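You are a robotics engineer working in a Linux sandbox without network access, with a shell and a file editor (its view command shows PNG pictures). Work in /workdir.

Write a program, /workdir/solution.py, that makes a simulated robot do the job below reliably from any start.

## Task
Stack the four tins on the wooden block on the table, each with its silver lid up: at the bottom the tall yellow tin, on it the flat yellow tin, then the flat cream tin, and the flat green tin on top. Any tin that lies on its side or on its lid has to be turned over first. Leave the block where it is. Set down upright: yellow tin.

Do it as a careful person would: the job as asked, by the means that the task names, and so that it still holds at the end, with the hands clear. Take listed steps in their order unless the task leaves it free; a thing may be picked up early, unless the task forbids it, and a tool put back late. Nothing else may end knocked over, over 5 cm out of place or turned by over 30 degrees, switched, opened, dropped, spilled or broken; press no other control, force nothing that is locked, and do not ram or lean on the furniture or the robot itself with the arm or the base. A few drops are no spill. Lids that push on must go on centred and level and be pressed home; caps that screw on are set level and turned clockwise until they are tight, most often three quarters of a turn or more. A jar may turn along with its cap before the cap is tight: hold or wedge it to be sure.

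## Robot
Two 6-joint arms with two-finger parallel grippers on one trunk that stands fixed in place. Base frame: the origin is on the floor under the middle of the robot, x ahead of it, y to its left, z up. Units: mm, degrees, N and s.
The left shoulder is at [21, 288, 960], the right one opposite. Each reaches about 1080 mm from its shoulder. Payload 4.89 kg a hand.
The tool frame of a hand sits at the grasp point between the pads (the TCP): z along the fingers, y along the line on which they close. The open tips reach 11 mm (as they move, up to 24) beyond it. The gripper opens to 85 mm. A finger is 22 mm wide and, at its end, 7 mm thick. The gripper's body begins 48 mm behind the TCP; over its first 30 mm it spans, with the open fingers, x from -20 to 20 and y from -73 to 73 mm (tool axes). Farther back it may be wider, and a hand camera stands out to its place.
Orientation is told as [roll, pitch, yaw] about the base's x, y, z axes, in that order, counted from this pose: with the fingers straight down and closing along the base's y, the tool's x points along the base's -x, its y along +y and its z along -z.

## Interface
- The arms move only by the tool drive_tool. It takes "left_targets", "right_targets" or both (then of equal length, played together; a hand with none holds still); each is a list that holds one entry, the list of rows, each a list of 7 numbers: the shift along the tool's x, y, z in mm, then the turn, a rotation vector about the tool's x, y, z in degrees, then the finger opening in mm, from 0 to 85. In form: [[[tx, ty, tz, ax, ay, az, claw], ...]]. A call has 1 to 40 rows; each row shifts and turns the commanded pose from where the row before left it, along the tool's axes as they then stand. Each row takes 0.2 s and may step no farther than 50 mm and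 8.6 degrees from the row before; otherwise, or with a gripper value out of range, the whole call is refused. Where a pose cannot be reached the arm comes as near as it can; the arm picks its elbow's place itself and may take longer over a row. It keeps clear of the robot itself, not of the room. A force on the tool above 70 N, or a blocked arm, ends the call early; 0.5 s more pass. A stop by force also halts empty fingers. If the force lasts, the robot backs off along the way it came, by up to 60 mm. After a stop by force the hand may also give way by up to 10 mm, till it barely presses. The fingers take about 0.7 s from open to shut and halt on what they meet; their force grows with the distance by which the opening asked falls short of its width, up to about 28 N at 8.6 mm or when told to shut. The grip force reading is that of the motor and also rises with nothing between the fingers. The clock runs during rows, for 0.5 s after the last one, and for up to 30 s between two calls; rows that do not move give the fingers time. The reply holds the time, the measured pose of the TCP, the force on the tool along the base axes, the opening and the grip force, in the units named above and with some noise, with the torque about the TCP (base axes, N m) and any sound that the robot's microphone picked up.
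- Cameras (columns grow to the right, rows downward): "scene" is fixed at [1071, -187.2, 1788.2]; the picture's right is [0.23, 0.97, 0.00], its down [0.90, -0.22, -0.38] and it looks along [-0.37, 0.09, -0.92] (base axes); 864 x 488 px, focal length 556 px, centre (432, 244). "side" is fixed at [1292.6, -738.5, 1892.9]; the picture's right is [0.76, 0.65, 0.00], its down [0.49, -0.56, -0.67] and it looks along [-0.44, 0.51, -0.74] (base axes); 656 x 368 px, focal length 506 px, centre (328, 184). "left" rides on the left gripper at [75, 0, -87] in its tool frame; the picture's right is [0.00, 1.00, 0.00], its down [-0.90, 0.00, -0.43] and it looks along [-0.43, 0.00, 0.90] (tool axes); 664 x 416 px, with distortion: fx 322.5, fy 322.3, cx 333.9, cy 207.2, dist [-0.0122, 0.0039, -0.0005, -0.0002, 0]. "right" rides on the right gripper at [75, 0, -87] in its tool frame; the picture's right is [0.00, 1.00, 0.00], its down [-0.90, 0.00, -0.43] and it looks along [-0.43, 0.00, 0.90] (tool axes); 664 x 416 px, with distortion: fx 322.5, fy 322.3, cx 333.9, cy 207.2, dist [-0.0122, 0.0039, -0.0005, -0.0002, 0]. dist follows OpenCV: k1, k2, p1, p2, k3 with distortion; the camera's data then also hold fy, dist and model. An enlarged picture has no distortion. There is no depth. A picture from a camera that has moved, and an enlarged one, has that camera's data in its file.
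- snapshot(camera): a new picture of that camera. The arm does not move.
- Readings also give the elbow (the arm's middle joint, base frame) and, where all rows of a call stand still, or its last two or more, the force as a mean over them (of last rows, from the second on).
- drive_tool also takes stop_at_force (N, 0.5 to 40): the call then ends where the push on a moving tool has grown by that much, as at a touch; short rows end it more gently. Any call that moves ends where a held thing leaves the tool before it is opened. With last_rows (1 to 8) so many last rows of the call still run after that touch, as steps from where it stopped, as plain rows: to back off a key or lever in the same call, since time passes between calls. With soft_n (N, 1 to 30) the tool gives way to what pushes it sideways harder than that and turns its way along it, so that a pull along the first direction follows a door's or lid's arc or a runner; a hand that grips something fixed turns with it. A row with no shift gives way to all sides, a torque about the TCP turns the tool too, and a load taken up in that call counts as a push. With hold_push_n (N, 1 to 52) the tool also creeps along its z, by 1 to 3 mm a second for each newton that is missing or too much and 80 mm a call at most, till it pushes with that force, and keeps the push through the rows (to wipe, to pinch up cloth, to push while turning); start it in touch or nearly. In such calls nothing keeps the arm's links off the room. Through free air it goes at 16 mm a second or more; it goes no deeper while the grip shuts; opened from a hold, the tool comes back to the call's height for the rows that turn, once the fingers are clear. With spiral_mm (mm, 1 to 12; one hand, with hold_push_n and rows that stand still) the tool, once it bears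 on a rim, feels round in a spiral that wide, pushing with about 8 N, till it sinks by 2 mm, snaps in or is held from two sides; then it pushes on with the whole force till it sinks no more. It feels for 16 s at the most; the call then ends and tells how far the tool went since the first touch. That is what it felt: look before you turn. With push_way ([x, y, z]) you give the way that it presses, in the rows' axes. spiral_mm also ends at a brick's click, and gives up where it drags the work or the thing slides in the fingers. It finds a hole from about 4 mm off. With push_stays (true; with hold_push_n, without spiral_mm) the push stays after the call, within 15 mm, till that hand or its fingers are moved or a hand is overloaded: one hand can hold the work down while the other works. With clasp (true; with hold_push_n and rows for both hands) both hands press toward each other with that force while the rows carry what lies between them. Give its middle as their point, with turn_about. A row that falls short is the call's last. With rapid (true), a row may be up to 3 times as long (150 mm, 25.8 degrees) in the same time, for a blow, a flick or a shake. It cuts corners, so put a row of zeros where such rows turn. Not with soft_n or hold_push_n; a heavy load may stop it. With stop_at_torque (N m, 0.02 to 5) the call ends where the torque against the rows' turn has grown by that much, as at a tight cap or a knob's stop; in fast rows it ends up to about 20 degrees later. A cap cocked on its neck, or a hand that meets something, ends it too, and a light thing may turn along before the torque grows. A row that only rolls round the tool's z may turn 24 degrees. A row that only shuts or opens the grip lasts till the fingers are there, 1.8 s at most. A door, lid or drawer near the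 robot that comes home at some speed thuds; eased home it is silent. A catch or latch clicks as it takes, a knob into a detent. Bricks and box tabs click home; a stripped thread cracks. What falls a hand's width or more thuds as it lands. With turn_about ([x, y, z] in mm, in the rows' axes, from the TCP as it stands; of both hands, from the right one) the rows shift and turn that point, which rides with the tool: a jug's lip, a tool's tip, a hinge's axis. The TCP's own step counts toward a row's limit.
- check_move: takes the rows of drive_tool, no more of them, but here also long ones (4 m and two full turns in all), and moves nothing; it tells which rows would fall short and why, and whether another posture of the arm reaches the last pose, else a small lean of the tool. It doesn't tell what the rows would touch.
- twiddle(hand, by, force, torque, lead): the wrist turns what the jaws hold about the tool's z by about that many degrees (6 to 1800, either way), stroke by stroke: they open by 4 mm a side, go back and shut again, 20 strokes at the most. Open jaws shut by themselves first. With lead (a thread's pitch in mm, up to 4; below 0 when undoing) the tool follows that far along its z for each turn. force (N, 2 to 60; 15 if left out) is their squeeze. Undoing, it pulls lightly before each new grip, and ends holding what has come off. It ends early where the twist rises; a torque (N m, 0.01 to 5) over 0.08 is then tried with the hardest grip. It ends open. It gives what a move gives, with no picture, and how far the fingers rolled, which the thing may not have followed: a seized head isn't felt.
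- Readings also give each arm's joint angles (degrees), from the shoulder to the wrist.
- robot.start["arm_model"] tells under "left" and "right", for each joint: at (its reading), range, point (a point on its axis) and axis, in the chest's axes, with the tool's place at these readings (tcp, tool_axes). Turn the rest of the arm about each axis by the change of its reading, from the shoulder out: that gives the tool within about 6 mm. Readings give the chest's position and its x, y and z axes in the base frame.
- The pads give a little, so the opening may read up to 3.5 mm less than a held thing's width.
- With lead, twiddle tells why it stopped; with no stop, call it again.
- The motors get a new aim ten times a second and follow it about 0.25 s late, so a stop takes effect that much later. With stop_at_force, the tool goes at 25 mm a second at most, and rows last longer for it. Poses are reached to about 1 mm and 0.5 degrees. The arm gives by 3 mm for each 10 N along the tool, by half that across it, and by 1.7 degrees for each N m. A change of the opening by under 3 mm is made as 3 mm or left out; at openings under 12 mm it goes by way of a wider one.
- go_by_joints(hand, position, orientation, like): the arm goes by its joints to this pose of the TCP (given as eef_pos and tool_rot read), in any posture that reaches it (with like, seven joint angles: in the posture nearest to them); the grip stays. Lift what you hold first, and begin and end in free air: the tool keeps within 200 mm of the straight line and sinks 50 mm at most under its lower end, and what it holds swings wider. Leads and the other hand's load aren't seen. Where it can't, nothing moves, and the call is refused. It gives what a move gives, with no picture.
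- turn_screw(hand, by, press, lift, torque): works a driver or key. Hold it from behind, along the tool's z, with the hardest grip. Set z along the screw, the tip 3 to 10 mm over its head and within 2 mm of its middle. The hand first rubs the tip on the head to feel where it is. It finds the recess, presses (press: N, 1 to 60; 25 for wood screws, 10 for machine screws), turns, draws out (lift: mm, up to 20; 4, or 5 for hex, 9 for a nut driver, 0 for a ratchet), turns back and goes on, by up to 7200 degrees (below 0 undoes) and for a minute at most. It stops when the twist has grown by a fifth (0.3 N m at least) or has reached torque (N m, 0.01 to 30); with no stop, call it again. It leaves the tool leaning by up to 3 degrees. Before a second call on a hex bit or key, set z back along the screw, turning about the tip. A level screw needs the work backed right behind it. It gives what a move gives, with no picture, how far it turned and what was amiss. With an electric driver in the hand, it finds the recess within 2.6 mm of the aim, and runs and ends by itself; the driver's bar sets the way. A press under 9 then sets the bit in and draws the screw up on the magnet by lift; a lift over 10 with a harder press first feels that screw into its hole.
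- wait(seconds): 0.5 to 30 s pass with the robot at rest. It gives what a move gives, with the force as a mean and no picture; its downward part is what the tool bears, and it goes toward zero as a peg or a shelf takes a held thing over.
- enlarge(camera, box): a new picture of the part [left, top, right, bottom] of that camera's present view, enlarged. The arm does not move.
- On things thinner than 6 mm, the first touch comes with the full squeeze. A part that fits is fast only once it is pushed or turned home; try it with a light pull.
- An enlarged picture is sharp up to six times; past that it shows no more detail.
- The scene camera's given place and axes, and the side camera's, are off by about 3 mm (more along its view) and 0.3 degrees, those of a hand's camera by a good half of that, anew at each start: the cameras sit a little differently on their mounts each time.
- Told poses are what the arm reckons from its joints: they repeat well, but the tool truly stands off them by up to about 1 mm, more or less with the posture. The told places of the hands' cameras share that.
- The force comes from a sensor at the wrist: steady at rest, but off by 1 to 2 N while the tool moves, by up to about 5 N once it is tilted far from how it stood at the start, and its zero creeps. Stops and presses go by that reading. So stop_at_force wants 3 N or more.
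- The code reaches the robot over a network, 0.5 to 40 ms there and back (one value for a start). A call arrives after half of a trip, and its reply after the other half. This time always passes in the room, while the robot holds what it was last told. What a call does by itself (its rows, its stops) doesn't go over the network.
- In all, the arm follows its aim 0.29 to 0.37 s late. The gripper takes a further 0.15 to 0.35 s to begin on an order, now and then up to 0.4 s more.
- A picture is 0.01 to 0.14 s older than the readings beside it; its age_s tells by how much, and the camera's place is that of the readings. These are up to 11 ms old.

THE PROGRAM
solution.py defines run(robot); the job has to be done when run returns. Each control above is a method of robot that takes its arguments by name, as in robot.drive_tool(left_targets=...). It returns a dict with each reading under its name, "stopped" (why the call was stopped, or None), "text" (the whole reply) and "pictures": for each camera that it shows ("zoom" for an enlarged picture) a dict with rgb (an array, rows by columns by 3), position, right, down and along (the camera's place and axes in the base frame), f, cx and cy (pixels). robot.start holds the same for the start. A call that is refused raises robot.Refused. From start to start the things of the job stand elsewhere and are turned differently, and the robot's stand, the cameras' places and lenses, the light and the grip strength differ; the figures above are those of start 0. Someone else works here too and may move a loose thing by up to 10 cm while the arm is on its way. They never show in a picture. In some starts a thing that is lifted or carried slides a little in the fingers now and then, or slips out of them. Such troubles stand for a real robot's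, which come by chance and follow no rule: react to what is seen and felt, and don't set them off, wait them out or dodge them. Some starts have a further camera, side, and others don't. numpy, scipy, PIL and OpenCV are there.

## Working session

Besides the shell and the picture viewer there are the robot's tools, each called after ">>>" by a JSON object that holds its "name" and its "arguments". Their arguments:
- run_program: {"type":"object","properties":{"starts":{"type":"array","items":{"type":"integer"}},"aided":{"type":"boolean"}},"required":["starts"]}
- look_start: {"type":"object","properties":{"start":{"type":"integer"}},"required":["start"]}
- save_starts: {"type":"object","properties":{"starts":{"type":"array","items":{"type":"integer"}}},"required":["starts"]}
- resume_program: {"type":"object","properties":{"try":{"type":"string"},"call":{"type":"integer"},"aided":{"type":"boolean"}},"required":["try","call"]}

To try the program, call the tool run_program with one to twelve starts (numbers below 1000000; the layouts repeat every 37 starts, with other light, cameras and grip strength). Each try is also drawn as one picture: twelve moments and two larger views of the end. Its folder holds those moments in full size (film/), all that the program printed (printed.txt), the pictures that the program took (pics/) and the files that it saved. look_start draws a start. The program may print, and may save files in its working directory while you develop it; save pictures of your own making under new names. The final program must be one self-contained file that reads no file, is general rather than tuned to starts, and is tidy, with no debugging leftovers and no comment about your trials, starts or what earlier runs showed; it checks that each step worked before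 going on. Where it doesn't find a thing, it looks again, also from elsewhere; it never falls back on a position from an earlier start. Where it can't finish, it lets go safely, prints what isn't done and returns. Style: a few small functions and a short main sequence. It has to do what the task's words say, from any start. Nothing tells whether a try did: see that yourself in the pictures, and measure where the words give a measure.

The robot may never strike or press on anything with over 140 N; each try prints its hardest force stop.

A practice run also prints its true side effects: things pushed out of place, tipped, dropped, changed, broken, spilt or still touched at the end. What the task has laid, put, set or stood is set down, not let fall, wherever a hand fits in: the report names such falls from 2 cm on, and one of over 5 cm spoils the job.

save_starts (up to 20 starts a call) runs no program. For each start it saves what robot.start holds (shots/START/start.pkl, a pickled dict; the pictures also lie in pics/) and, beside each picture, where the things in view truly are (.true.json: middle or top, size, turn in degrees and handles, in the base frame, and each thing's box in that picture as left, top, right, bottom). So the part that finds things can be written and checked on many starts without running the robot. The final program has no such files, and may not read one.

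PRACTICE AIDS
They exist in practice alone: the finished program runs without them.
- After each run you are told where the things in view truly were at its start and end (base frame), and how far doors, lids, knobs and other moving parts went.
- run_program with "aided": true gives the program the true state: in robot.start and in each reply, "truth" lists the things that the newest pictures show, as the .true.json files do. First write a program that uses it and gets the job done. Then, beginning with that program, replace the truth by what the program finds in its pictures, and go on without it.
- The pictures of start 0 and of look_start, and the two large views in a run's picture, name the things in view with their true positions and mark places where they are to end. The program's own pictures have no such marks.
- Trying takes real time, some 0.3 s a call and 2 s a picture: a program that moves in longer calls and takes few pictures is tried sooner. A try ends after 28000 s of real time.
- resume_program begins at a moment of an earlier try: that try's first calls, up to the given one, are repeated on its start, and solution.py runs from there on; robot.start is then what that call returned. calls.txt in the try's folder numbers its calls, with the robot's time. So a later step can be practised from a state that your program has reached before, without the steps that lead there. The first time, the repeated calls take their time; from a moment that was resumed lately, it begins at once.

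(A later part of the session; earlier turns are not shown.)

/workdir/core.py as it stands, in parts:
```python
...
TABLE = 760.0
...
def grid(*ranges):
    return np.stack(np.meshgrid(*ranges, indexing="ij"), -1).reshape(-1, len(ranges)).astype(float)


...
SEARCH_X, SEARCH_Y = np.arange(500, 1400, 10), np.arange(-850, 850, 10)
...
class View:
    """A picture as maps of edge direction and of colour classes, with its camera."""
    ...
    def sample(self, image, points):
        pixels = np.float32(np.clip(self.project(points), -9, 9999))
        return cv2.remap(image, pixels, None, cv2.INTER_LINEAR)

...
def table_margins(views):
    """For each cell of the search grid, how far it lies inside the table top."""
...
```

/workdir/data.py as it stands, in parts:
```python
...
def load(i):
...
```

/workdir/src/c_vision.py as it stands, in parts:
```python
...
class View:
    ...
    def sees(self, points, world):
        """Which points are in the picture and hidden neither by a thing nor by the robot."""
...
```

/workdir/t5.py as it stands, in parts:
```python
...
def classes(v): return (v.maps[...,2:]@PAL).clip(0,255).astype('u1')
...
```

```bash
cd /workdir && ls -la . src && cat src/a_geom.py && cat src/c_vision.py
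```

```text
.:
total 176
drwxr-xr-x  8 agent agent  4096 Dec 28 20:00 .
drwxr-xr-x 22 root  root   4096 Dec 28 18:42 ..
-rw-r--r--  1 agent agent 17516 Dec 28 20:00 core.py
-rw-r--r--  1 agent agent   885 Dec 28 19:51 data.py
-rw-r--r--  1 agent agent   225 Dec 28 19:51 dev.py
-rw-r--r--  1 agent agent  1380 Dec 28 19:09 kin.py
-rw-r--r--  1 agent agent   612 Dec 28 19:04 mont.py
-rw-r--r--  1 agent agent 12185 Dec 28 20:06 o1-s.txt
-rw-r--r--  1 agent agent 11667 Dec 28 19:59 o1.txt
-rw-r--r--  1 agent agent     0 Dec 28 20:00 o2.txt
drwxr-xr-x  2 agent agent  4096 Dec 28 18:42 pics
drwxr-xr-x  4 agent agent  4096 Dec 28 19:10 runs
drwxr-xr-x 82 agent agent  4096 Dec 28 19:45 shots
-rw-r--r--  1 agent agent  3603 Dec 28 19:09 solution.py
drwxr-xr-x  2 agent agent  4096 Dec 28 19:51 src
-rw-r--r--  1 agent agent   420 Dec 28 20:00 st.py
drwxr-xr-x  3 agent agent  4096 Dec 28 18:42 start0
-rw-r--r--  1 agent agent   632 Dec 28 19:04 summ.py
-rw-r--r--  1 agent agent 47894 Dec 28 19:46 summ.txt
-rw-r--r--  1 agent agent  1492 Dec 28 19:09 t1.py
-rw-r--r--  1 agent agent   911 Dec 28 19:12 t2.py
-rw-r--r--  1 agent agent   760 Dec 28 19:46 t3.py
-rw-r--r--  1 agent agent  3807 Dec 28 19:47 t4.py
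-rw-r--r--  1 agent agent   795 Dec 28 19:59 t5.py
-rw-r--r--  1 agent agent  1469 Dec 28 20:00 tv.py
drwxr-xr-x  2 agent agent  4096 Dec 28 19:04 v

src:
total 28
drwxr-xr-x 2 agent agent  4096 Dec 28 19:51 .
drwxr-xr-x 8 agent agent  4096 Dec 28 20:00 ..
-rw-r--r-- 1 agent agent  3492 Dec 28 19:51 a_geom.py
-rw-r--r-- 1 agent agent 14024 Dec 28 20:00 c_vision.py
"""Stack four tins on the wooden block, each with its lid up.

Every round looks at the table, picks the next tin and sets it on the stack or, where
no grip suits both ends of that move, on a free spot from which it is taken anew.
Units: mm, degrees, N, in the base frame.
"""
from collections import namedtuple
from functools import cache

import cv2
import numpy as np
from scipy import ndimage
from scipy.optimize import differential_evolution
from scipy.spatial.transform import Rotation

# ---------------------------------------------------------------- things and poses

Shape = namedtuple("Shape", "length width corner height lid colour")
Pose = namedtuple("Pose", "at axes")  # a thing's middle; its z axis points to the lid

SHAPES = {
    "block": Shape(140, 80, 5, 40, 0, "tan"),
    "tall yellow tin": Shape(72, 72, 36, 100, 17, "yellow"),
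    "flat yellow tin": Shape(66, 66, 33, 50, 17, "yellow"),
    "flat cream tin": Shape(66, 66, 33, 50, 17, "cream"),
    "flat green tin": Shape(66, 66, 33, 50, 17, "green"),
    "shaker": Shape(44, 44, 22, 160, 48, "cream"),
}
TINS = ["tall yellow tin", "flat yellow tin", "flat cream tin", "flat green tin"]  # bottom to top
TABLE = 760.0
UP = np.array([0.0, 0.0, 1.0])


class Trouble(Exception):
    """A step did not work as planned."""


def norm(v):
    return np.linalg.norm(v, axis=-1)


def unit(v):
    return v / np.maximum(norm(v), 1e-9)[..., None]


def grid(*ranges):
    return np.stack(np.meshgrid(*ranges, indexing="ij"), -1).reshape(-1, len(ranges)).astype(float)


def turn(axis, degrees):
    """Rotation matrices about the x, y or z axis, for an array of angles."""
    i, j = {"x": (1, 2), "y": (2, 0), "z": (0, 1)}[axis]
    angle = np.radians(degrees)
    matrix = np.zeros(np.shape(angle) + (3, 3)) + np.eye(3)
    matrix[..., i, i] = matrix[..., j, j] = np.cos(angle)
    matrix[..., j, i], matrix[..., i, j] = np.sin(angle), -np.sin(angle)
    return matrix


def placed(pose, points):
    """Points given in a pose's frame (or in each of many), in the base frame."""
    return pose.at[..., None, :] + points @ np.swapaxes(pose.axes, -1, -2)


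def distance(name, pose, points):
    """Signed distance of points from a thing's surface."""
    shape = SHAPES[name]
    x, y, z = np.moveaxis(np.abs((points - pose.at) @ pose.axes), -1, 0)
    side = np.hypot(np.maximum(x - shape.length / 2 + shape.corner, 0),
                    np.maximum(y - shape.width / 2 + shape.corner, 0)) - shape.corner
    end = z - shape.height / 2
    return np.hypot(np.maximum(side, 0), np.maximum(end, 0)) + np.minimum(np.maximum(side, end), 0)


def half_height(name, axes):
    shape, upness = SHAPES[name], min(abs(axes[2, 2]), 1)
    return shape.height / 2 * upness + shape.width / 2 * np.sqrt(1 - upness ** 2)


def top(name, pose):
    return pose.at[2] + half_height(name, pose.axes)


def resting(name, place, level, axes):
    """The pose of a thing that rests on a surface at that level."""
    return Pose(np.array([place[0], place[1], level + half_height(name, axes)]), axes)


def stances(name, step):
    """The ways a thing may rest, lying ones at every so many degrees."""
    if name == "block":
        return list(turn("z", np.arange(0, 180, step / 2)))
    if name not in TINS:
        return [np.eye(3)]
    return [np.eye(3), turn("x", 180), *(turn("z", np.arange(0, 360, step)) @ turn("y", 90))]


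def without(world, *names):
    return {name: pose for name, pose in world.items() if name not in names}


# ---------------------------------------------------------------- seeing

# Brightness, warmth (red over blue) and tint (green over both) as logarithms:
# their mean, their mean where the picture burns out, and their spread.
COLOURS = {
    "wood": ((0.0, 0.21, 0.0), (0.45, 0.17, -0.02), (0.45, 0.08, 0.04)),
    "silver": ((0.3, 0.0, 0.03), (0.6, 0.0, 0.02), (0.45, 0.04, 0.04)),
    "cream": ((0.45, 0.08, 0.09), (0.7, 0.03, 0.05), (0.35, 0.05, 0.04)),
    "tan": ((0.2, 0.29, 0.19), (0.55, 0.2, 0.23), (0.35, 0.06, 0.06)),
    "yellow": ((-0.15, 0.58, 0.8), (0.3, 0.45, 0.7), (0.5, 0.17, 0.28)),
    "green": ((0.1, 0.11, 0.68), (0.5, 0.12, 0.55), (0.5, 0.09, 0.2)),
}
# How much each of those colours speaks for or against a kind of surface.
VOTES = {
    "tan": (-0.7, -0.7, -0.3, 1, -0.5, -1),
    "yellow": (-1, -0.3, 0, -0.2, 1, -1),
    "green": (-1, -0.3, 0, -0.7, -1, 1),
    "cream": (-0.7, 0.3, 1, -0.3, -1, -1),
    "metal mirroring the room": (-0.7, 1, 0.1, -1, -1, -1),
    "metal mirroring the table": (0.2, 0.1, -0.5, -0.3, -1, -1),
}
SEARCH_X, SEARCH_Y = np.arange(500, 1400, 10), np.arange(-850, 850, 10)
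WORK_AREA = grid(np.arange(700, 1050, 10), np.arange(-400, 400, 10), [TABLE])
FOUND = 0.3  # share of the possible evidence from which a thing counts as seen
Fit = namedtuple("Fit", "pose evidence possible")


class View:
    """A picture as maps of edge direction and of colour classes, with its camera."""

    def __init__(self, picture, balance=None, balls=None, blur=1.0):
        self.eye = np.array(picture["position"], float)
        self.balls = np.zeros((0, 4)) if balls is None else balls
        lens = np.array([[picture["f"], 0, picture["cx"]],
                         [0, picture.get("fy", picture["f"]), picture["cy"]], [0, 0, 1]])
        self.matrix = lens @ [picture["right"], picture["down"], picture["along"]]
        rgb = np.float32(picture["rgb"])
        if picture.get("dist") is not None:
            rgb = cv2.undistort(rgb, lens, np.array(picture["dist"], float))
        logs = np.log(cv2.GaussianBlur(rgb, (0, 0), blur) + 8)
        tones = logs @ np.float32([[1 / 3, 0.5, -1], [1 / 3, 0, 2], [1 / 3, -0.5, -1]])
        burnt = np.clip((np.exp(logs.max(-1, keepdims=True)) - 235) / 25, 0, 1)
        self.balance = self.table_balance(tones) if balance is None else balance
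        self.maps = np.dstack([edge_maps(tones, blur), colour_maps(tones - self.balance, burnt)])

    def project(self, points):
        seen = (points - self.eye) @ self.matrix.T
        return seen[..., :2] / np.maximum(seen[..., 2:], 1e-3)

    def sample(self, image, points):
        pixels = np.float32(np.clip(self.project(points), -9, 9999))
        return cv2.remap(image, pixels, None, cv2.INTER_LINEAR)

    def table_balance(self, tones):
        """The camera's exposure and colour cast, judged by the table's wood."""
        samples = self.sample(tones, WORK_AREA[None])[0]
        return np.float32(np.median(samples[samples[:, 0] > 4], axis=0) - COLOURS["wood"][0])

    def sees(self, points, world):
        """Which points are in the picture and hidden neither by a thing nor by the robot."""
        pixels = self.project(points)
        free = ((pixels > 0) & (pixels < self.maps.shape[1::-1])).all(-1)
        rays, reach = unit(points - self.eye), norm(points - self.eye)
        balls = self.balls[:, :3] - self.eye
        along = rays @ balls.T
        hit = (norm(balls) ** 2 - along ** 2 < self.balls[:, 3] ** 2) & (along < reach[:, None])
        free &= ~(hit & (along > 35)).any(-1)
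        for name, pose in world.items():
            along = np.minimum(rays @ (pose.at - self.eye), reach)
            if norm(self.eye + along[:, None] * rays - pose.at).min() < 90:
                steps = np.minimum(along + np.arange(-60, 61, 10)[:, None], reach - 4)
                free &= distance(name, pose, self.eye + steps[..., None] * rays).min(0) > 0
        return free


def edge_maps(tones, blur):
    """Edge strength (0 to 1) times the cosine and the sine of twice the edge's direction."""
    dx, dy = (cv2.Sobel(tones, -1, *order) * np.float32([1, 2, 1]) * blur / 2.5 for order in ((1, 0), (0, 1)))
    doubled = np.dstack([(dy * dy - dx * dx).sum(-1), -2 * (dx * dy).sum(-1)])
    strength = np.sqrt(norm(doubled))[..., None]
    return doubled / (strength * (strength + 0.15) + 1e-9)


def colour_maps(tones, burnt):
    """How likely each pixel is to be of each colour."""
    odds = []
    for mean, bright, spread in np.float32(list(COLOURS.values())):
        misfit = (((tones - mean - burnt * (bright - mean)) / spread) ** 2).sum(-1)
        odds.append((1 + misfit / 8) ** -5.5 / spread.prod())
    return np.dstack(odds) / (sum(odds)[..., None] + 0.3)


def table_margins(views):
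    """For each cell of the search grid, how far it lies inside the table top."""
    cells = grid(SEARCH_X, SEARCH_Y, [TABLE])
    seen = np.array([view.sees(cells, {}) for view in views])
    wood = np.array([view.sample(view.maps[..., 2], cells[None])[0] for view in views])
    mask = ((wood * seen).sum(0) > 0.6 * seen.sum(0)).reshape(len(SEARCH_X), -1)
    parts, _ = ndimage.label(ndimage.binary_opening(mask, iterations=6))
    largest = parts == np.bincount(parts[parts > 0], minlength=1).argmax()
    hull = cv2.fillConvexPoly(np.zeros(mask.shape, np.uint8), cv2.convexHull(cv2.findNonZero(np.uint8(largest))), 1)
    return 10 * ndimage.distance_transform_edt(hull).ravel()


@cache
def skin(name, step=5.0):
    """A thing's outline at even steps, the normals there, and points on its end face."""
    shape = SHAPES[name]
    around = turn("z", np.arange(1, 362, 2))[..., 0]
    straight = np.array([shape.length / 2 - shape.corner, shape.width / 2 - shape.corner, 0])
    dense = np.sign(around) * straight + (shape.corner - 0.5) * around
    run = np.r_[0, np.cumsum(norm(np.diff(dense, axis=0)))]
    ring = np.stack([np.interp(np.arange(0, run[-1], step), run, c) for c in dense.T], -1)
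    normals = unit(np.cross(np.roll(ring, -1, 0) - np.roll(ring, 1, 0), UP))
    face = grid(np.arange(-70, 71, 2 * step), np.arange(-70, 71, 2 * step), [0])
    return ring, normals, face[distance(name, Pose(np.zeros(3), np.eye(3)), face) < -3]


def expected_edges(name, eye, step=5.0):
    """Points and directions of the rims and sides seen from an eye in the thing's frame."""
    shape, (ring, normals, _) = SHAPES[name], skin(name)
    half, facing = shape.height / 2 - 0.3, ((eye - ring) * normals).sum(-1) > 0
    rims = [(half, facing | (eye[2] > half)), (-half, facing | (eye[2] < -half)),
            (half - shape.lid, facing & (shape.lid > 0))]
    points = [ring[seen] + z * UP for z, seen in rims]
    ways = [np.cross(UP, normals[seen]) for _, seen in rims]
    for flank in ring[facing & ~(np.roll(facing, 1) & np.roll(facing, -1))]:
        points.append(flank + np.arange(step / 2 - half, half, step)[:, None] * UP)
        ways.append(0 * points[-1] + UP)
    return np.vstack(points), step * np.vstack(ways)


def expected_faces(name, eye, step=10.0):
    """Points of the faces seen from an eye in the thing's frame, with normals and areas."""
    half, (ring, normals, face) = SHAPES[name].height / 2, skin(name)
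    levels = np.arange(half - 4.2, -half, -8.4)
    points = np.vstack([ring[::2] + z * UP for z in levels] + [face + half * UP, face - half * UP])
    normals = np.vstack([normals[::2]] * len(levels) + [0 * face + UP, 0 * face - UP])
    areas = step ** 2 * (unit(eye - points) * normals).sum(-1)
    return points[areas > 0], normals[areas > 0], areas[areas > 0]


def marks(view, name, pose, world):
    """What a view should show of a thing: points, each with weights for the view's maps."""
    shape, eye = SHAPES[name], (view.eye - pose.at) @ pose.axes
    edges, ways = expected_edges(name, eye)
    lengths = norm(np.cross(ways, unit(eye - edges)))
    u, v = unit(view.project(placed(pose, edges + ways)) - view.project(placed(pose, edges - ways))).T
    faces, normals, areas = expected_faces(name, eye)
    rays = unit(faces - eye)
    rising = (rays - 2 * (rays * normals).sum(-1, keepdims=True) * normals) @ pose.axes[2] > 0
    metal = np.where(rising[:, None], VOTES["metal mirroring the room"], VOTES["metal mirroring the table"])
    votes = np.where(faces[:, 2:] > shape.height / 2 - shape.lid, metal, VOTES[shape.colour])
    weights = np.zeros((len(edges) + len(faces), 2 + len(COLOURS)), np.float32)
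    weights[:len(edges), :2] = lengths[:, None] * np.c_[u * u - v * v, 2 * u * v]
    weights[len(edges):, 2:] = areas[:, None] * votes / 15
    points = placed(pose, np.vstack([edges, faces]))
    seen = view.sees(points, without(world, name))
    return points[seen], weights[seen]


def evidence(view, points, weights):
    """How well each of many placings of the marks agrees with the picture."""
    if len(weights) == 0:
        return np.zeros(len(points))
    return view.sample(view.maps, points).reshape(len(points), -1) @ weights.ravel()


def refine(view, name, pose, world, play, frame=np.eye(3), rounds=(1, 0.3)):
    """The best pose in one view, within a play of shifts and turns along the frame's axes."""
    free = np.flatnonzero(play)
    for share in rounds:
        points, weights = marks(view, name, pose, world)

        def moved(values):
            change = np.zeros((len(values), 6))
            change[:, free] = values * np.array(play)[free] * share
            spin = Rotation.from_rotvec(change[:, 3:] @ frame.T, degrees=True).as_matrix()
            return Pose(pose.at + change[:, :3] @ frame.T, spin)

        def misfit(values):
            return -evidence(view, placed(moved(values.T), points - pose.at), weights)

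        best = differential_evolution(misfit, [(-1, 1)] * len(free), x0=np.zeros(len(free)), popsize=20,
                                      maxiter=5 * len(free), tol=0, seed=0, polish=False,
                                      vectorized=True, updating="deferred")
        at, spin = moved(best.x[None])
        pose = Pose(at[0], spin[0] @ pose.axes)
    return Fit(pose, -best.fun, norm(weights[:, :2]).sum() + weights[:, 2:].max(1, initial=0).sum())


def quality(fit):
    return fit.evidence / (fit.possible + 60)


def has_heading(name, pose):
    return name == "block" or abs(pose.axes[2, 2]) < 0.7


def confirm(views, name, pose, world, play=14):
    """Fit a resting thing near a pose in each view, and average those that show it well."""
    fits = [refine(view, name, pose, world, (play, play, 0, 0, 0, play * has_heading(name, pose)))
            for view in views]
    trust = np.array([max(fit.evidence, 1e-3) * quality(fit) * unit(view.eye - pose.at)[2]
                      / norm(view.eye - pose.at) for view, fit in zip(views, fits)]) ** 2 + 1e-18
    at = np.average([fit.pose.at for fit in fits], axis=0, weights=trust)
    axes = Rotation.from_matrix([fit.pose.axes for fit in fits]).mean(trust).as_matrix()
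    return Fit(Pose(at, axes), sum(fit.evidence for fit in fits), sum(fit.possible for fit in fits))


def weigh(views, name, pose, world):
    """Confirm a thing, less the evidence that it takes from neighbours by hiding them."""
    fit, rest = confirm(views, name, pose, world), without(world, name)
    lost = sum(confirm(views, other, there, rest).evidence
               - confirm(views, other, there, {**rest, name: fit.pose}).evidence
               for other, there in rest.items() if norm(there.at[:2] - pose.at[:2]) < 60)
    return fit._replace(evidence=fit.evidence - max(lost, 0))


def likely_sites(views, name, world, margins, count=6):
    """Places and levels to try: where the thing's colours stand out, and on top of others."""
    shape, heat = SHAPES[name], 0
    cells = grid(SEARCH_X, SEARCH_Y, [TABLE + shape.height / 2])
    mix = np.float32([0, 0] + [(c == shape.colour) + 0.3 * (c == "silver" and shape.lid > 0) for c in COLOURS])
    for view in views:
        shown = view.sample(view.maps @ mix, cells[None])[0] * view.sees(cells, world) * (margins > 0)
        shown = shown.reshape(len(SEARCH_X), -1)
        heat = heat + np.sqrt(np.maximum(ndimage.gaussian_filter(shown, 2) - ndimage.gaussian_filter(shown, 6), 0))
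    peaks = np.flatnonzero((heat == ndimage.maximum_filter(heat, 5)).ravel() & (margins > 20))
    sites = [(cells[i], TABLE) for i in peaks[np.argsort(-heat.flat[peaks])[:count]]]
    if name in TINS:
        sites += [(pose.at, top(other, pose)) for other, pose in without(world, "shaker").items()
                  if abs(pose.axes[2, 2]) > 0.9]
    return sites


def overlaps(name, pose, world):
    core = placed(pose, np.vstack([skin(name)[0] * 0.6, np.zeros(3)]))
    return any(distance(other, there, core).min() < 0 for other, there in without(world, name).items())


def search(views, name, world, margins):
    """The best fit of a thing anywhere on the table or on the things already known."""
    span = np.arange(-36, 37, 4)
    shifts, guesses = grid(span, span, [0]), []
    for place, level in likely_sites(views, name, world, margins):
        for axes in stances(name, 20):
            pose, total = resting(name, place, level, axes), 0
            for view in views:
                points, weights = marks(view, name, pose, world)
                scores = evidence(view, points[::2] + shifts[:, None], weights[::2]).reshape(len(span), -1)
                total = total + scores + ndimage.maximum_filter(scores, 5)
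            pose = Pose(pose.at + shifts[total.argmax()], axes)
            if not overlaps(name, pose, world):
                guesses.append((total.max(), pose))
    tried = []
    for _, pose in sorted(guesses, key=lambda guess: -guess[0]):
        near = [other for other in tried if norm(pose.at - other.at) < 30]
        if len(tried) < 6 and len(near) < 2 and all(np.trace(pose.axes.T @ other.axes) < 2.4 for other in near):
            tried.append(pose)
    fits = [weigh(views, name, pose, world) for pose in tried]
    return max(fits, key=lambda fit: fit.evidence * abs(quality(fit)), default=Fit(None, 0, 0))
```

```bash
cd /workdir && cat dev.py kin.py data.py tv.py st.py t5.py mont.py && cat runs/003_start0/solution.py
```

```text
import glob,sys,types
def core():
    src=''.join(open(f).read() for f in sorted(glob.glob('/workdir/src/[a-y]_*.py')))
    open('/workdir/core.py','w').write(src)
    import importlib; return importlib.import_module('core')
import numpy as np
from scipy.spatial.transform import Rotation as Rot
SIDE={'left':1,'right':-1}
DOWN=np.diag([-1.,1,-1])
UPPER,FORE,OFFSET,WRIST,TOOL=425.,392.,134.,100.,242.
def turn(axis,deg):
    deg=np.asarray(deg,float)
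    return Rot.from_euler(axis,deg.reshape(-1,1),degrees=True).as_matrix().reshape(deg.shape+(3,3))
def fk(hand,q):
    s=SIDE[hand];q=np.asarray(q,float)
    A=turn('z',-s*q[...,0]);B=A@turn('y',q[...,1]);C=B@turn('y',q[...,2]);D=C@turn('y',-q[...,3])
    R=D@turn('x',s*(q[...,4]-90))@turn('z',s*q[...,5])@DOWN
    W=np.array([60,420*s,960])+UPPER*B[...,2]+FORE*C[...,2]-s*OFFSET*A[...,1]+WRIST*D[...,0]
    return W+TOOL*R[...,2],R
def ik(hand,p,R):
    s=SIDE[hand]
    d=p-TOOL*R[...,2]-[60,420*s,960]
    rho=np.hypot(d[...,0],d[...,1])
    phi=np.degrees(np.arctan2(d[...,1],d[...,0])+s*np.arcsin(OFFSET/rho))
    M=turn('z',-phi)@R@DOWN
    al=np.arctan2(M[...,0,2],M[...,2,2]);be=np.arcsin(-M[...,1,2]);ga=np.arctan2(M[...,1,0],M[...,1,1])
    u=np.sqrt(rho**2-OFFSET**2)-WRIST*np.cos(al);v=d[...,2]+WRIST*np.sin(al)
    j3=np.arccos(np.clip((u*u+v*v-UPPER**2-FORE**2)/(2*UPPER*FORE),-1,1))
    j2=np.arctan2(u,v)-np.arctan2(FORE*np.sin(j3),UPPER+FORE*np.cos(j3))
    return np.stack([-s*phi,*np.degrees([j2,j3,j2+j3-al]),90+s*np.degrees(be),s*np.degrees(ga)],-1)
def rot_of(rpy): return Rot.from_euler('xyz',rpy,degrees=True).as_matrix()@DOWN
import json,glob,pickle,os,numpy as np
NAMES={'flints tin':'tall yellow tin','thyme tin':'flat yellow tin','sage tin':'flat cream tin','mint tin':'flat green tin','spoon rest block':'block','salt shaker':'shaker'}
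def starts(): return sorted(int(x) for x in os.listdir('shots'))
def load(i):
    s=pickle.load(open(f'shots/{i}/start.pkl','rb'));T={}
    for f in glob.glob(f'shots/{i}/pics/*.true.json'):
        for t in json.load(open(f))['things']:
            if t['name'] in NAMES:T[NAMES[t['name']]]=t
    out={}
    for n,t in T.items():
        c=np.array(t['centre']);y=np.radians(t['yaw'])
        if n=='block':a=np.array([np.cos(y),np.sin(y),0])
        elif t['tilt']<10:a=np.array([0,0,1.])
        else:
            a=np.array([-np.sin(y),np.cos(y),0]);a*=np.sign(a@(c-T['tall yellow tin']['centre']));a[2]=.03;a/=np.linalg.norm(a)
        out[n]=(c,a)
    return s,out
import sys,time,dev
C=dev.core()
from core import *
from data import load,starts
np.set_printoptions(precision=1,suppress=True,linewidth=200)
def draw(view,pic,world,scale=2):
    im=cv2.resize(np.ascontiguousarray(pic['rgb'][...,::-1]),None,fx=scale,fy=scale,interpolation=cv2.INTER_CUBIC)
    for n,p in world.items():
        pts,w=marks(view,n,p,world)
        for u,v in view.project(pts[norm(w[:,:2])>0]): cv2.circle(im,(int((u+.5)*scale),int((v+.5)*scale)),1,(255,0,255),-1)
    return im
if __name__=='__main__':
  cams=sys.argv[1].split(',')
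  for i in (map(int,sys.argv[2:]) if sys.argv[2:] else starts()):
    s,T=load(i);t=time.time()
    views=[View(s['pictures'][c]) for c in cams];world={};M=table_margins(views);line=f'{i:6d} x0={SEARCH_X[(M.reshape(len(SEARCH_X),-1)>0).any(1)][0]}'
    for n in SHAPES:
        f=search(views,n,world,M)
        if quality(f)>FOUND: world[n]=f.pose
        if n in T:
            a=f.pose.axes[:,0 if n=='block' else 2]@T[n][1];a=np.degrees(np.arccos(min(1,abs(a) if n=='block' else a)));e=norm(f.pose.at-T[n][0])
            line+=f' | {n[5:8] if n!="block" else "blk"} q{quality(f):.2f} {e:4.1f} {a:3.0f}'+(' BAD' if e>15 or a>12 else '')
        else: line+=f' | q{quality(f):.2f} {f.pose.at}'
    print(line,'%.0fs'%(time.time()-t),flush=True)
    if len(sys.argv)==3: cv2.imwrite('v/a.png',np.vstack([cv2.copyMakeBorder(draw(v,s['pictures'][c],world),0,0,0,1728-2*v.maps.shape[1],0) for v,c in zip(views,cams)]))
import sys,re,numpy as np
for f in sys.argv[1:]:
    L=open(f).read().splitlines();print(f,len(L))
    Q=np.array([[float(x) for x in re.findall(r'q(-?[\d.]+)',l)] for l in L]);print(' q min',Q.min(0),'p5',np.percentile(Q,5,axis=0).round(2),'shaker found',sum(bool(re.search(r'q0\.[3-9]\d \[1[12]',l)) for l in L))
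    for l in L:
        if 'BAD' in l or not re.search(r'q0\.[3-9]\d \[1[12]',l) and '-s' in f: print(l)
import dev;C=dev.core()
from core import *
from data import load
PAL=np.float32([[40,60,100],[200,200,200],[255,100,255],[0,100,255],[0,255,255],[0,220,0]])
def classes(v): return (v.maps[...,2:]@PAL).clip(0,255).astype('u1')
if __name__=='__main__':
  rows=[]
  for i in (373,37012,37,375):
    s,T=load(i);p=s['pictures']['scene'];v=View(p)
    rows.append(np.hstack([p['rgb'][...,::-1],classes(v)]))
    u,w=v.project(T['block'][0]+[0,0,20]).astype(int);print(i,v.balance,p['rgb'][w-3:w+3,u-3:u+3].mean((0,1)), [p['rgb'][w+a-2:w+a+2,u+b-2:u+b+2].mean((0,1)) for a,b in((50,0),(0,55),(-50,0),(0,-55))])
    u,w=v.project(T['flat cream tin'][0]+[0,0,33]-12*T['flat cream tin'][1]).astype(int);print(p['rgb'][w-8:w+9:4,u-8:u+9:4].reshape(-1,3).tolist())
  cv2.imwrite('v/a.png',np.vstack(rows))
import sys,cv2,numpy as np
def mont(files,cols,out,scale=1):
    ims=[cv2.imread(f) for f in files]
    h=max(i.shape[0] for i in ims);w=max(i.shape[1] for i in ims)
    rows=(len(ims)+cols-1)//cols
    M=np.zeros((rows*h,cols*w,3),np.uint8)
    for k,i in enumerate(ims):
        M[k//cols*h:k//cols*h+i.shape[0],k%cols*w:k%cols*w+i.shape[1]]=i
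        cv2.putText(M,files[k][-32:],(k%cols*w+3,k//cols*h+15),0,.5,(255,0,255),1)
    cv2.imwrite(out,cv2.resize(M,None,fx=scale,fy=scale,interpolation=cv2.INTER_AREA))
if __name__=='__main__':
    mont(sys.argv[4:],int(sys.argv[1]),sys.argv[2],float(sys.argv[3]))
import numpy as np
from scipy.spatial.transform import Rotation as Rot
SIDE={'left':1,'right':-1}
DOWN=np.diag([-1.,1,-1])
UPPER,FORE,OFFSET,WRIST,TOOL=425.,392.,134.,100.,242.
def turn(axis,deg):
    deg=np.asarray(deg,float)
    return Rot.from_euler(axis,deg.reshape(-1,1),degrees=True).as_matrix().reshape(deg.shape+(3,3))
def fk(hand,q):
    s=SIDE[hand];q=np.asarray(q,float)
    A=turn('z',-s*q[...,0]);B=A@turn('y',q[...,1]);C=B@turn('y',q[...,2]);D=C@turn('y',-q[...,3])
    R=D@turn('x',s*(q[...,4]-90))@turn('z',s*q[...,5])@DOWN
    W=np.array([60,420*s,960])+UPPER*B[...,2]+FORE*C[...,2]-s*OFFSET*A[...,1]+WRIST*D[...,0]
    return W+TOOL*R[...,2],R
def ik(hand,p,R):
    s=SIDE[hand]
    d=p-TOOL*R[...,2]-[60,420*s,960]
    rho=np.hypot(d[...,0],d[...,1])
    phi=np.degrees(np.arctan2(d[...,1],d[...,0])+s*np.arcsin(OFFSET/rho))
    M=turn('z',-phi)@R@DOWN
    al=np.arctan2(M[...,0,2],M[...,2,2]);be=np.arcsin(-M[...,1,2]);ga=np.arctan2(M[...,1,0],M[...,1,1])
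    u=np.sqrt(rho**2-OFFSET**2)-WRIST*np.cos(al);v=d[...,2]+WRIST*np.sin(al)
    j3=np.arccos(np.clip((u*u+v*v-UPPER**2-FORE**2)/(2*UPPER*FORE),-1,1))
    j2=np.arctan2(u,v)-np.arctan2(FORE*np.sin(j3),UPPER+FORE*np.cos(j3))
    return np.stack([-s*phi,*np.degrees([j2,j3,j2+j3-al]),90+s*np.degrees(be),s*np.degrees(ga)],-1)
def rot_of(rpy): return Rot.from_euler('xyz',rpy,degrees=True).as_matrix()@DOWN
import pickle
def pose(st,h): return np.array(st[h+'_eef_pos']),rot_of(st[h+'_tool_rot'])
def goto(robot,st,h,p,R,claw=85):
    p0,R0=pose(st,h);q0=ik(h,p0,R0);q1=ik(h,np.array(p,float),R);print(h,q1.round())
    n=int(max(np.abs(q1-q0).max()/4,np.linalg.norm(p-p0)/25))+2
    P,RR=fk(h,np.linspace(q0,q1,n+1));rows=[]
    for k in range(n):
        rows.append([*map(float,RR[k].T@(P[k+1]-P[k])),*map(float,Rot.from_matrix(RR[k].T@RR[k+1]).as_rotvec(degrees=True)),claw])
    for k in range(0,n,40):
        st=robot.drive_tool(**{h+'_targets':[rows[k:k+40]]})
    print(st['stopped'],pose(st,h)[0]-p,Rot.from_matrix(pose(st,h)[1].T@R).as_rotvec(degrees=True),st['time_s'],[k for k in st if 'short' in k or 'reach' in k])
    return st
def aim(z,x):
    z=np.array(z,float);z/=np.linalg.norm(z);y=np.cross(z,x);y/=np.linalg.norm(y);return np.stack([np.cross(y,z),y,z],1)
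def run(robot):
    st=robot.start;log=[]
    def shot(c):
        log.append((c,robot.snapshot(camera=c)['pictures'][c],{k:v for k,v in st.items() if k not in('pictures','arm_model')}))
    st=goto(robot,st,'left',[600,200,1000],DOWN)
    st=goto(robot,st,'right',[600,-100,1050],aim([0,1,-.3],[0,0,-1]));shot('right')
    st=goto(robot,st,'left',[600,200,1000],DOWN,66);shot('right');shot('left')
    st=goto(robot,st,'left',[600,200,1000],turn('z',90)@DOWN,66);shot('right')
    st=goto(robot,st,'left',[600,200,1000],turn('z',90)@DOWN,85);shot('right')
    st=goto(robot,st,'left',[600,200,1000],turn('z',-90)@DOWN,85);shot('right')
    st=goto(robot,st,'left',[560,200,1000],turn('z',-180+10)@DOWN,85);shot('right')
    st=goto(robot,st,'left',[500,450,1100],DOWN)
    st=goto(robot,st,'right',[700,-358,900],aim([1,0,-1],[-1,0,0]));shot('right')
    st=goto(robot,st,'right',[700,-358,850],aim([1,0,-1],[-1,0,0]));shot('right')
    st=goto(robot,st,'right',[700,-358,1000],aim([1,0,-1],[-1,0,0]));shot('right')
    st=goto(robot,st,'right',[880,-100,950],aim([1,.5,-1],[-1,0,0]));shot('right')
    st=goto(robot,st,'right',[500,-450,1100],DOWN)
    st=goto(robot,st,'left',[850,100,950],aim([1,-.5,-1],[-1,0,0]));shot('left')
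    st=goto(robot,st,'left',[850,0,880],aim([1,0,-1],[-1,0,0]));shot('left')
    pickle.dump(log,open('log.pkl','wb'))
```

```bash
cd /workdir && cat > dev.py <<'E'
import glob,sys,types,os
def source():
    return ''.join(open(f).read() for f in sorted(glob.glob('/workdir/src/[a-y]_*.py')))
def core():
    src=source()
    if not os.path.exists('/workdir/core.py') or open('/workdir/core.py').read()!=src:
        t=f'/workdir/core{os.getpid()}.tmp';open(t,'w').write(src);os.replace(t,'/workdir/core.py')
    import importlib; return importlib.import_module('core')
E
cat > t6.py <<'E'
import dev;C=dev.core()
from core import *
from data import load
from t5 import classes
rows=[]
for i in (6,379,37009,0):
    s,T=load(i);vs=[View(s['pictures'][c]) for c in ('scene','side')];M=table_margins(vs).reshape(len(SEARCH_X),-1)
    cells=grid(SEARCH_X,SEARCH_Y,[TABLE])
    ims=[cv2.resize(v.sample(classes(v),cells[None])[0].reshape(len(SEARCH_X),-1,3),None,fx=3,fy=3) for v in vs]
    ims.append(cv2.resize(np.dstack([(M>0)*100+M/3]*3).astype('u1'),None,fx=3,fy=3))
    rows.append(np.hstack(ims))
cv2.imwrite('v/a.png',np.vstack(rows))
E
python3 t6.py
```

```text
(no output)
```

View /workdir/v/a.png

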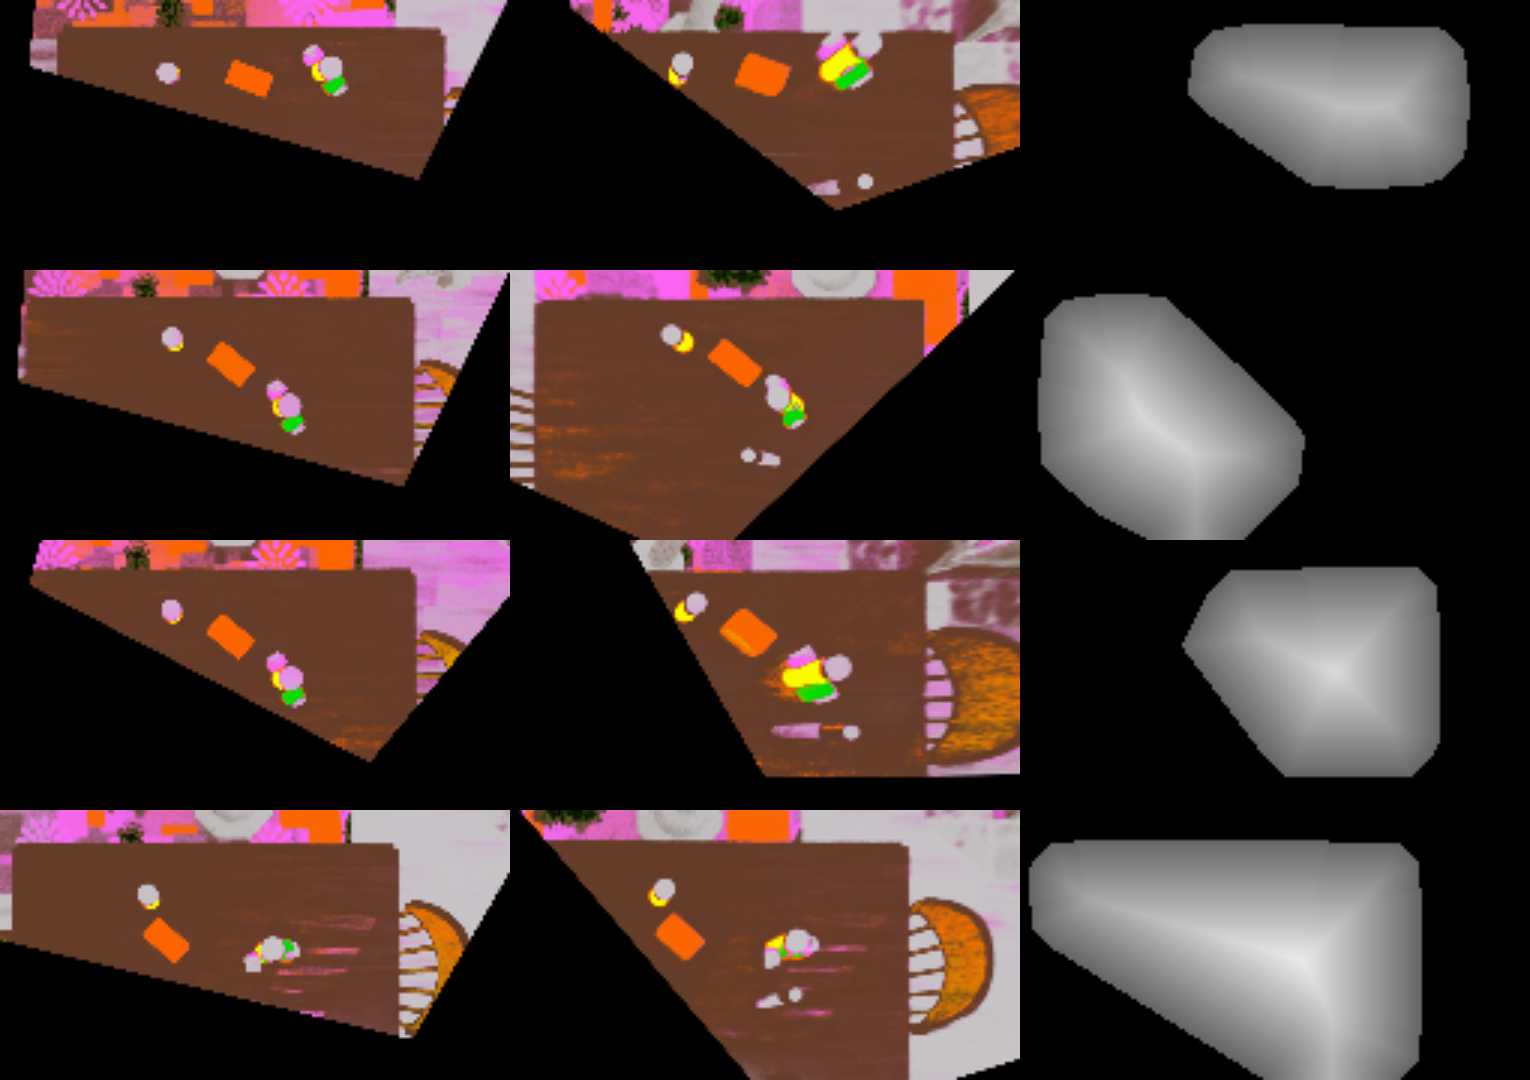

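View /workdir/start0/pics/000_scene.png

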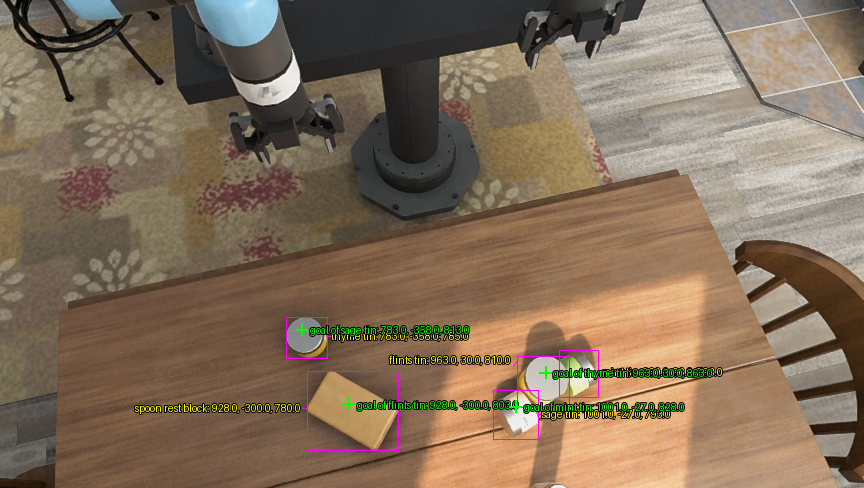

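```bash
cd /workdir && python3 - <<'E'
s=open('src/c_vision.py').read()
s=s.replace('''    largest = parts == np.bincount(parts[parts > 0], minlength=1).argmax()
    hull = cv2.fillConvexPoly(np.zeros(mask.shape, np.uint8), cv2.convexHull(cv2.findNonZero(np.uint8(largest))), 1)
''','''    sizes = np.bincount(parts.ravel(), parts.ravel() > 0)
    large = cv2.findNonZero(np.uint8(sizes[parts] >= sizes.max() / 10))
    hull = cv2.fillConvexPoly(np.zeros(mask.shape, np.uint8), cv2.convexHull(large), 1)
''')
s=s.replace('''        shown = view.sample(view.maps @ mix, cells[None])[0] * view.sees(cells, world) * (margins > 0)
        shown = shown.reshape(len(SEARCH_X), -1)
        heat = heat + np.sqrt(np.maximum(ndimage.gaussian_filter(shown, 2) - ndimage.gaussian_filter(shown, 6), 0))
''','''        maps = view.sample(view.maps, cells.reshape(len(SEARCH_X), -1, 3))
        shown = maps @ mix * view.sees(cells, world).reshape(len(SEARCH_X), -1)
        contrast = np.maximum(ndimage.gaussian_filter(shown, 2) - ndimage.gaussian_filter(shown, 6), 0)
        heat = heat + np.sqrt(contrast) * ndimage.gaussian_filter(maps[..., 2], 8)
''')
open('src/c_vision.py','w').write(s)
E
python3 -c "import dev;dev.core()"; export OMP_NUM_THREADS=1 OPENBLAS_NUM_THREADS=1; (python3 tv.py scene,side > o1.txt 2>&1 &  python3 tv.py scene > o2.txt 2>&1; wait); python3 st.py o1.txt o2.txt
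```

```text
o1.txt 80
 q min [0.51 0.36 0.6  0.3  0.46 0.16] p5 [0.76 0.54 0.64 0.55 0.61 0.18] shaker found 72
 37006 x0=580 | blk q0.85  2.2   0 | yel q0.61  3.1   0 | yel q0.66  3.1   0 | cre q0.30 614.0 141 BAD | gre q0.68  2.7   2 | q0.39 [1133.6  128.   840. ] 5s
o2.txt 80
 q min [0.63 0.39 0.22 0.13 0.21 0.17] p5 [0.79 0.58 0.57 0.52 0.61 0.19] shaker found 44
     7 x0=560 | blk q0.84  3.7   1 | yel q0.64  1.9   0 | yel q0.40 499.4  90 BAD | cre q0.73 505.7  88 BAD | gre q0.65  2.5   2 | q0.40 [1124.7   79.6  840. ] 3s
   374 x0=610 | blk q0.85  2.3   0 | yel q0.58  3.5   0 | yel q0.34 491.3  90 BAD | cre q0.72 490.1  88 BAD | gre q0.68  3.0   2 | q0.50 [1158.6  -15.6  840. ] 3s
   381 x0=570 | blk q0.83  1.3   1 | yel q0.66  1.8   0 | yel q0.40 372.3  90 BAD | cre q0.13 457.4 102 BAD | gre q0.65  1.5   2 | q0.44 [1121.6  181.6  840. ] 3s
 37006 x0=580 | blk q0.83  3.2   0 | yel q0.46 513.0   0 BAD | yel q0.22 560.6   0 BAD | cre q0.34 750.4 153 BAD | gre q0.21 550.5  88 BAD | q0.35 [1132.3  127.1  840. ] 3s
```

```bash
cd /workdir && cat > t7.py <<'E'
import sys,dev;C=dev.core()
from core import *
from data import load
from t5 import classes
rows=[]
for i in map(int,sys.argv[1:]):
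    s,T=load(i);p=s['pictures']['scene'];v=View(p);print(i,v.balance)
    rows.append(np.hstack([p['rgb'][...,::-1],classes(v)])[130:])
cv2.imwrite('v/a.png',np.vstack(rows))
E
python3 t7.py 7 374 381 37006
```

```text
7 [4.8891907  0.0089458  0.00916133]
374 [ 4.797367   -0.04041741  0.03008179]
381 [ 4.8808146  -0.03028812 -0.04180054]
37006 [ 4.546877    0.09737469 -0.01595271]
```

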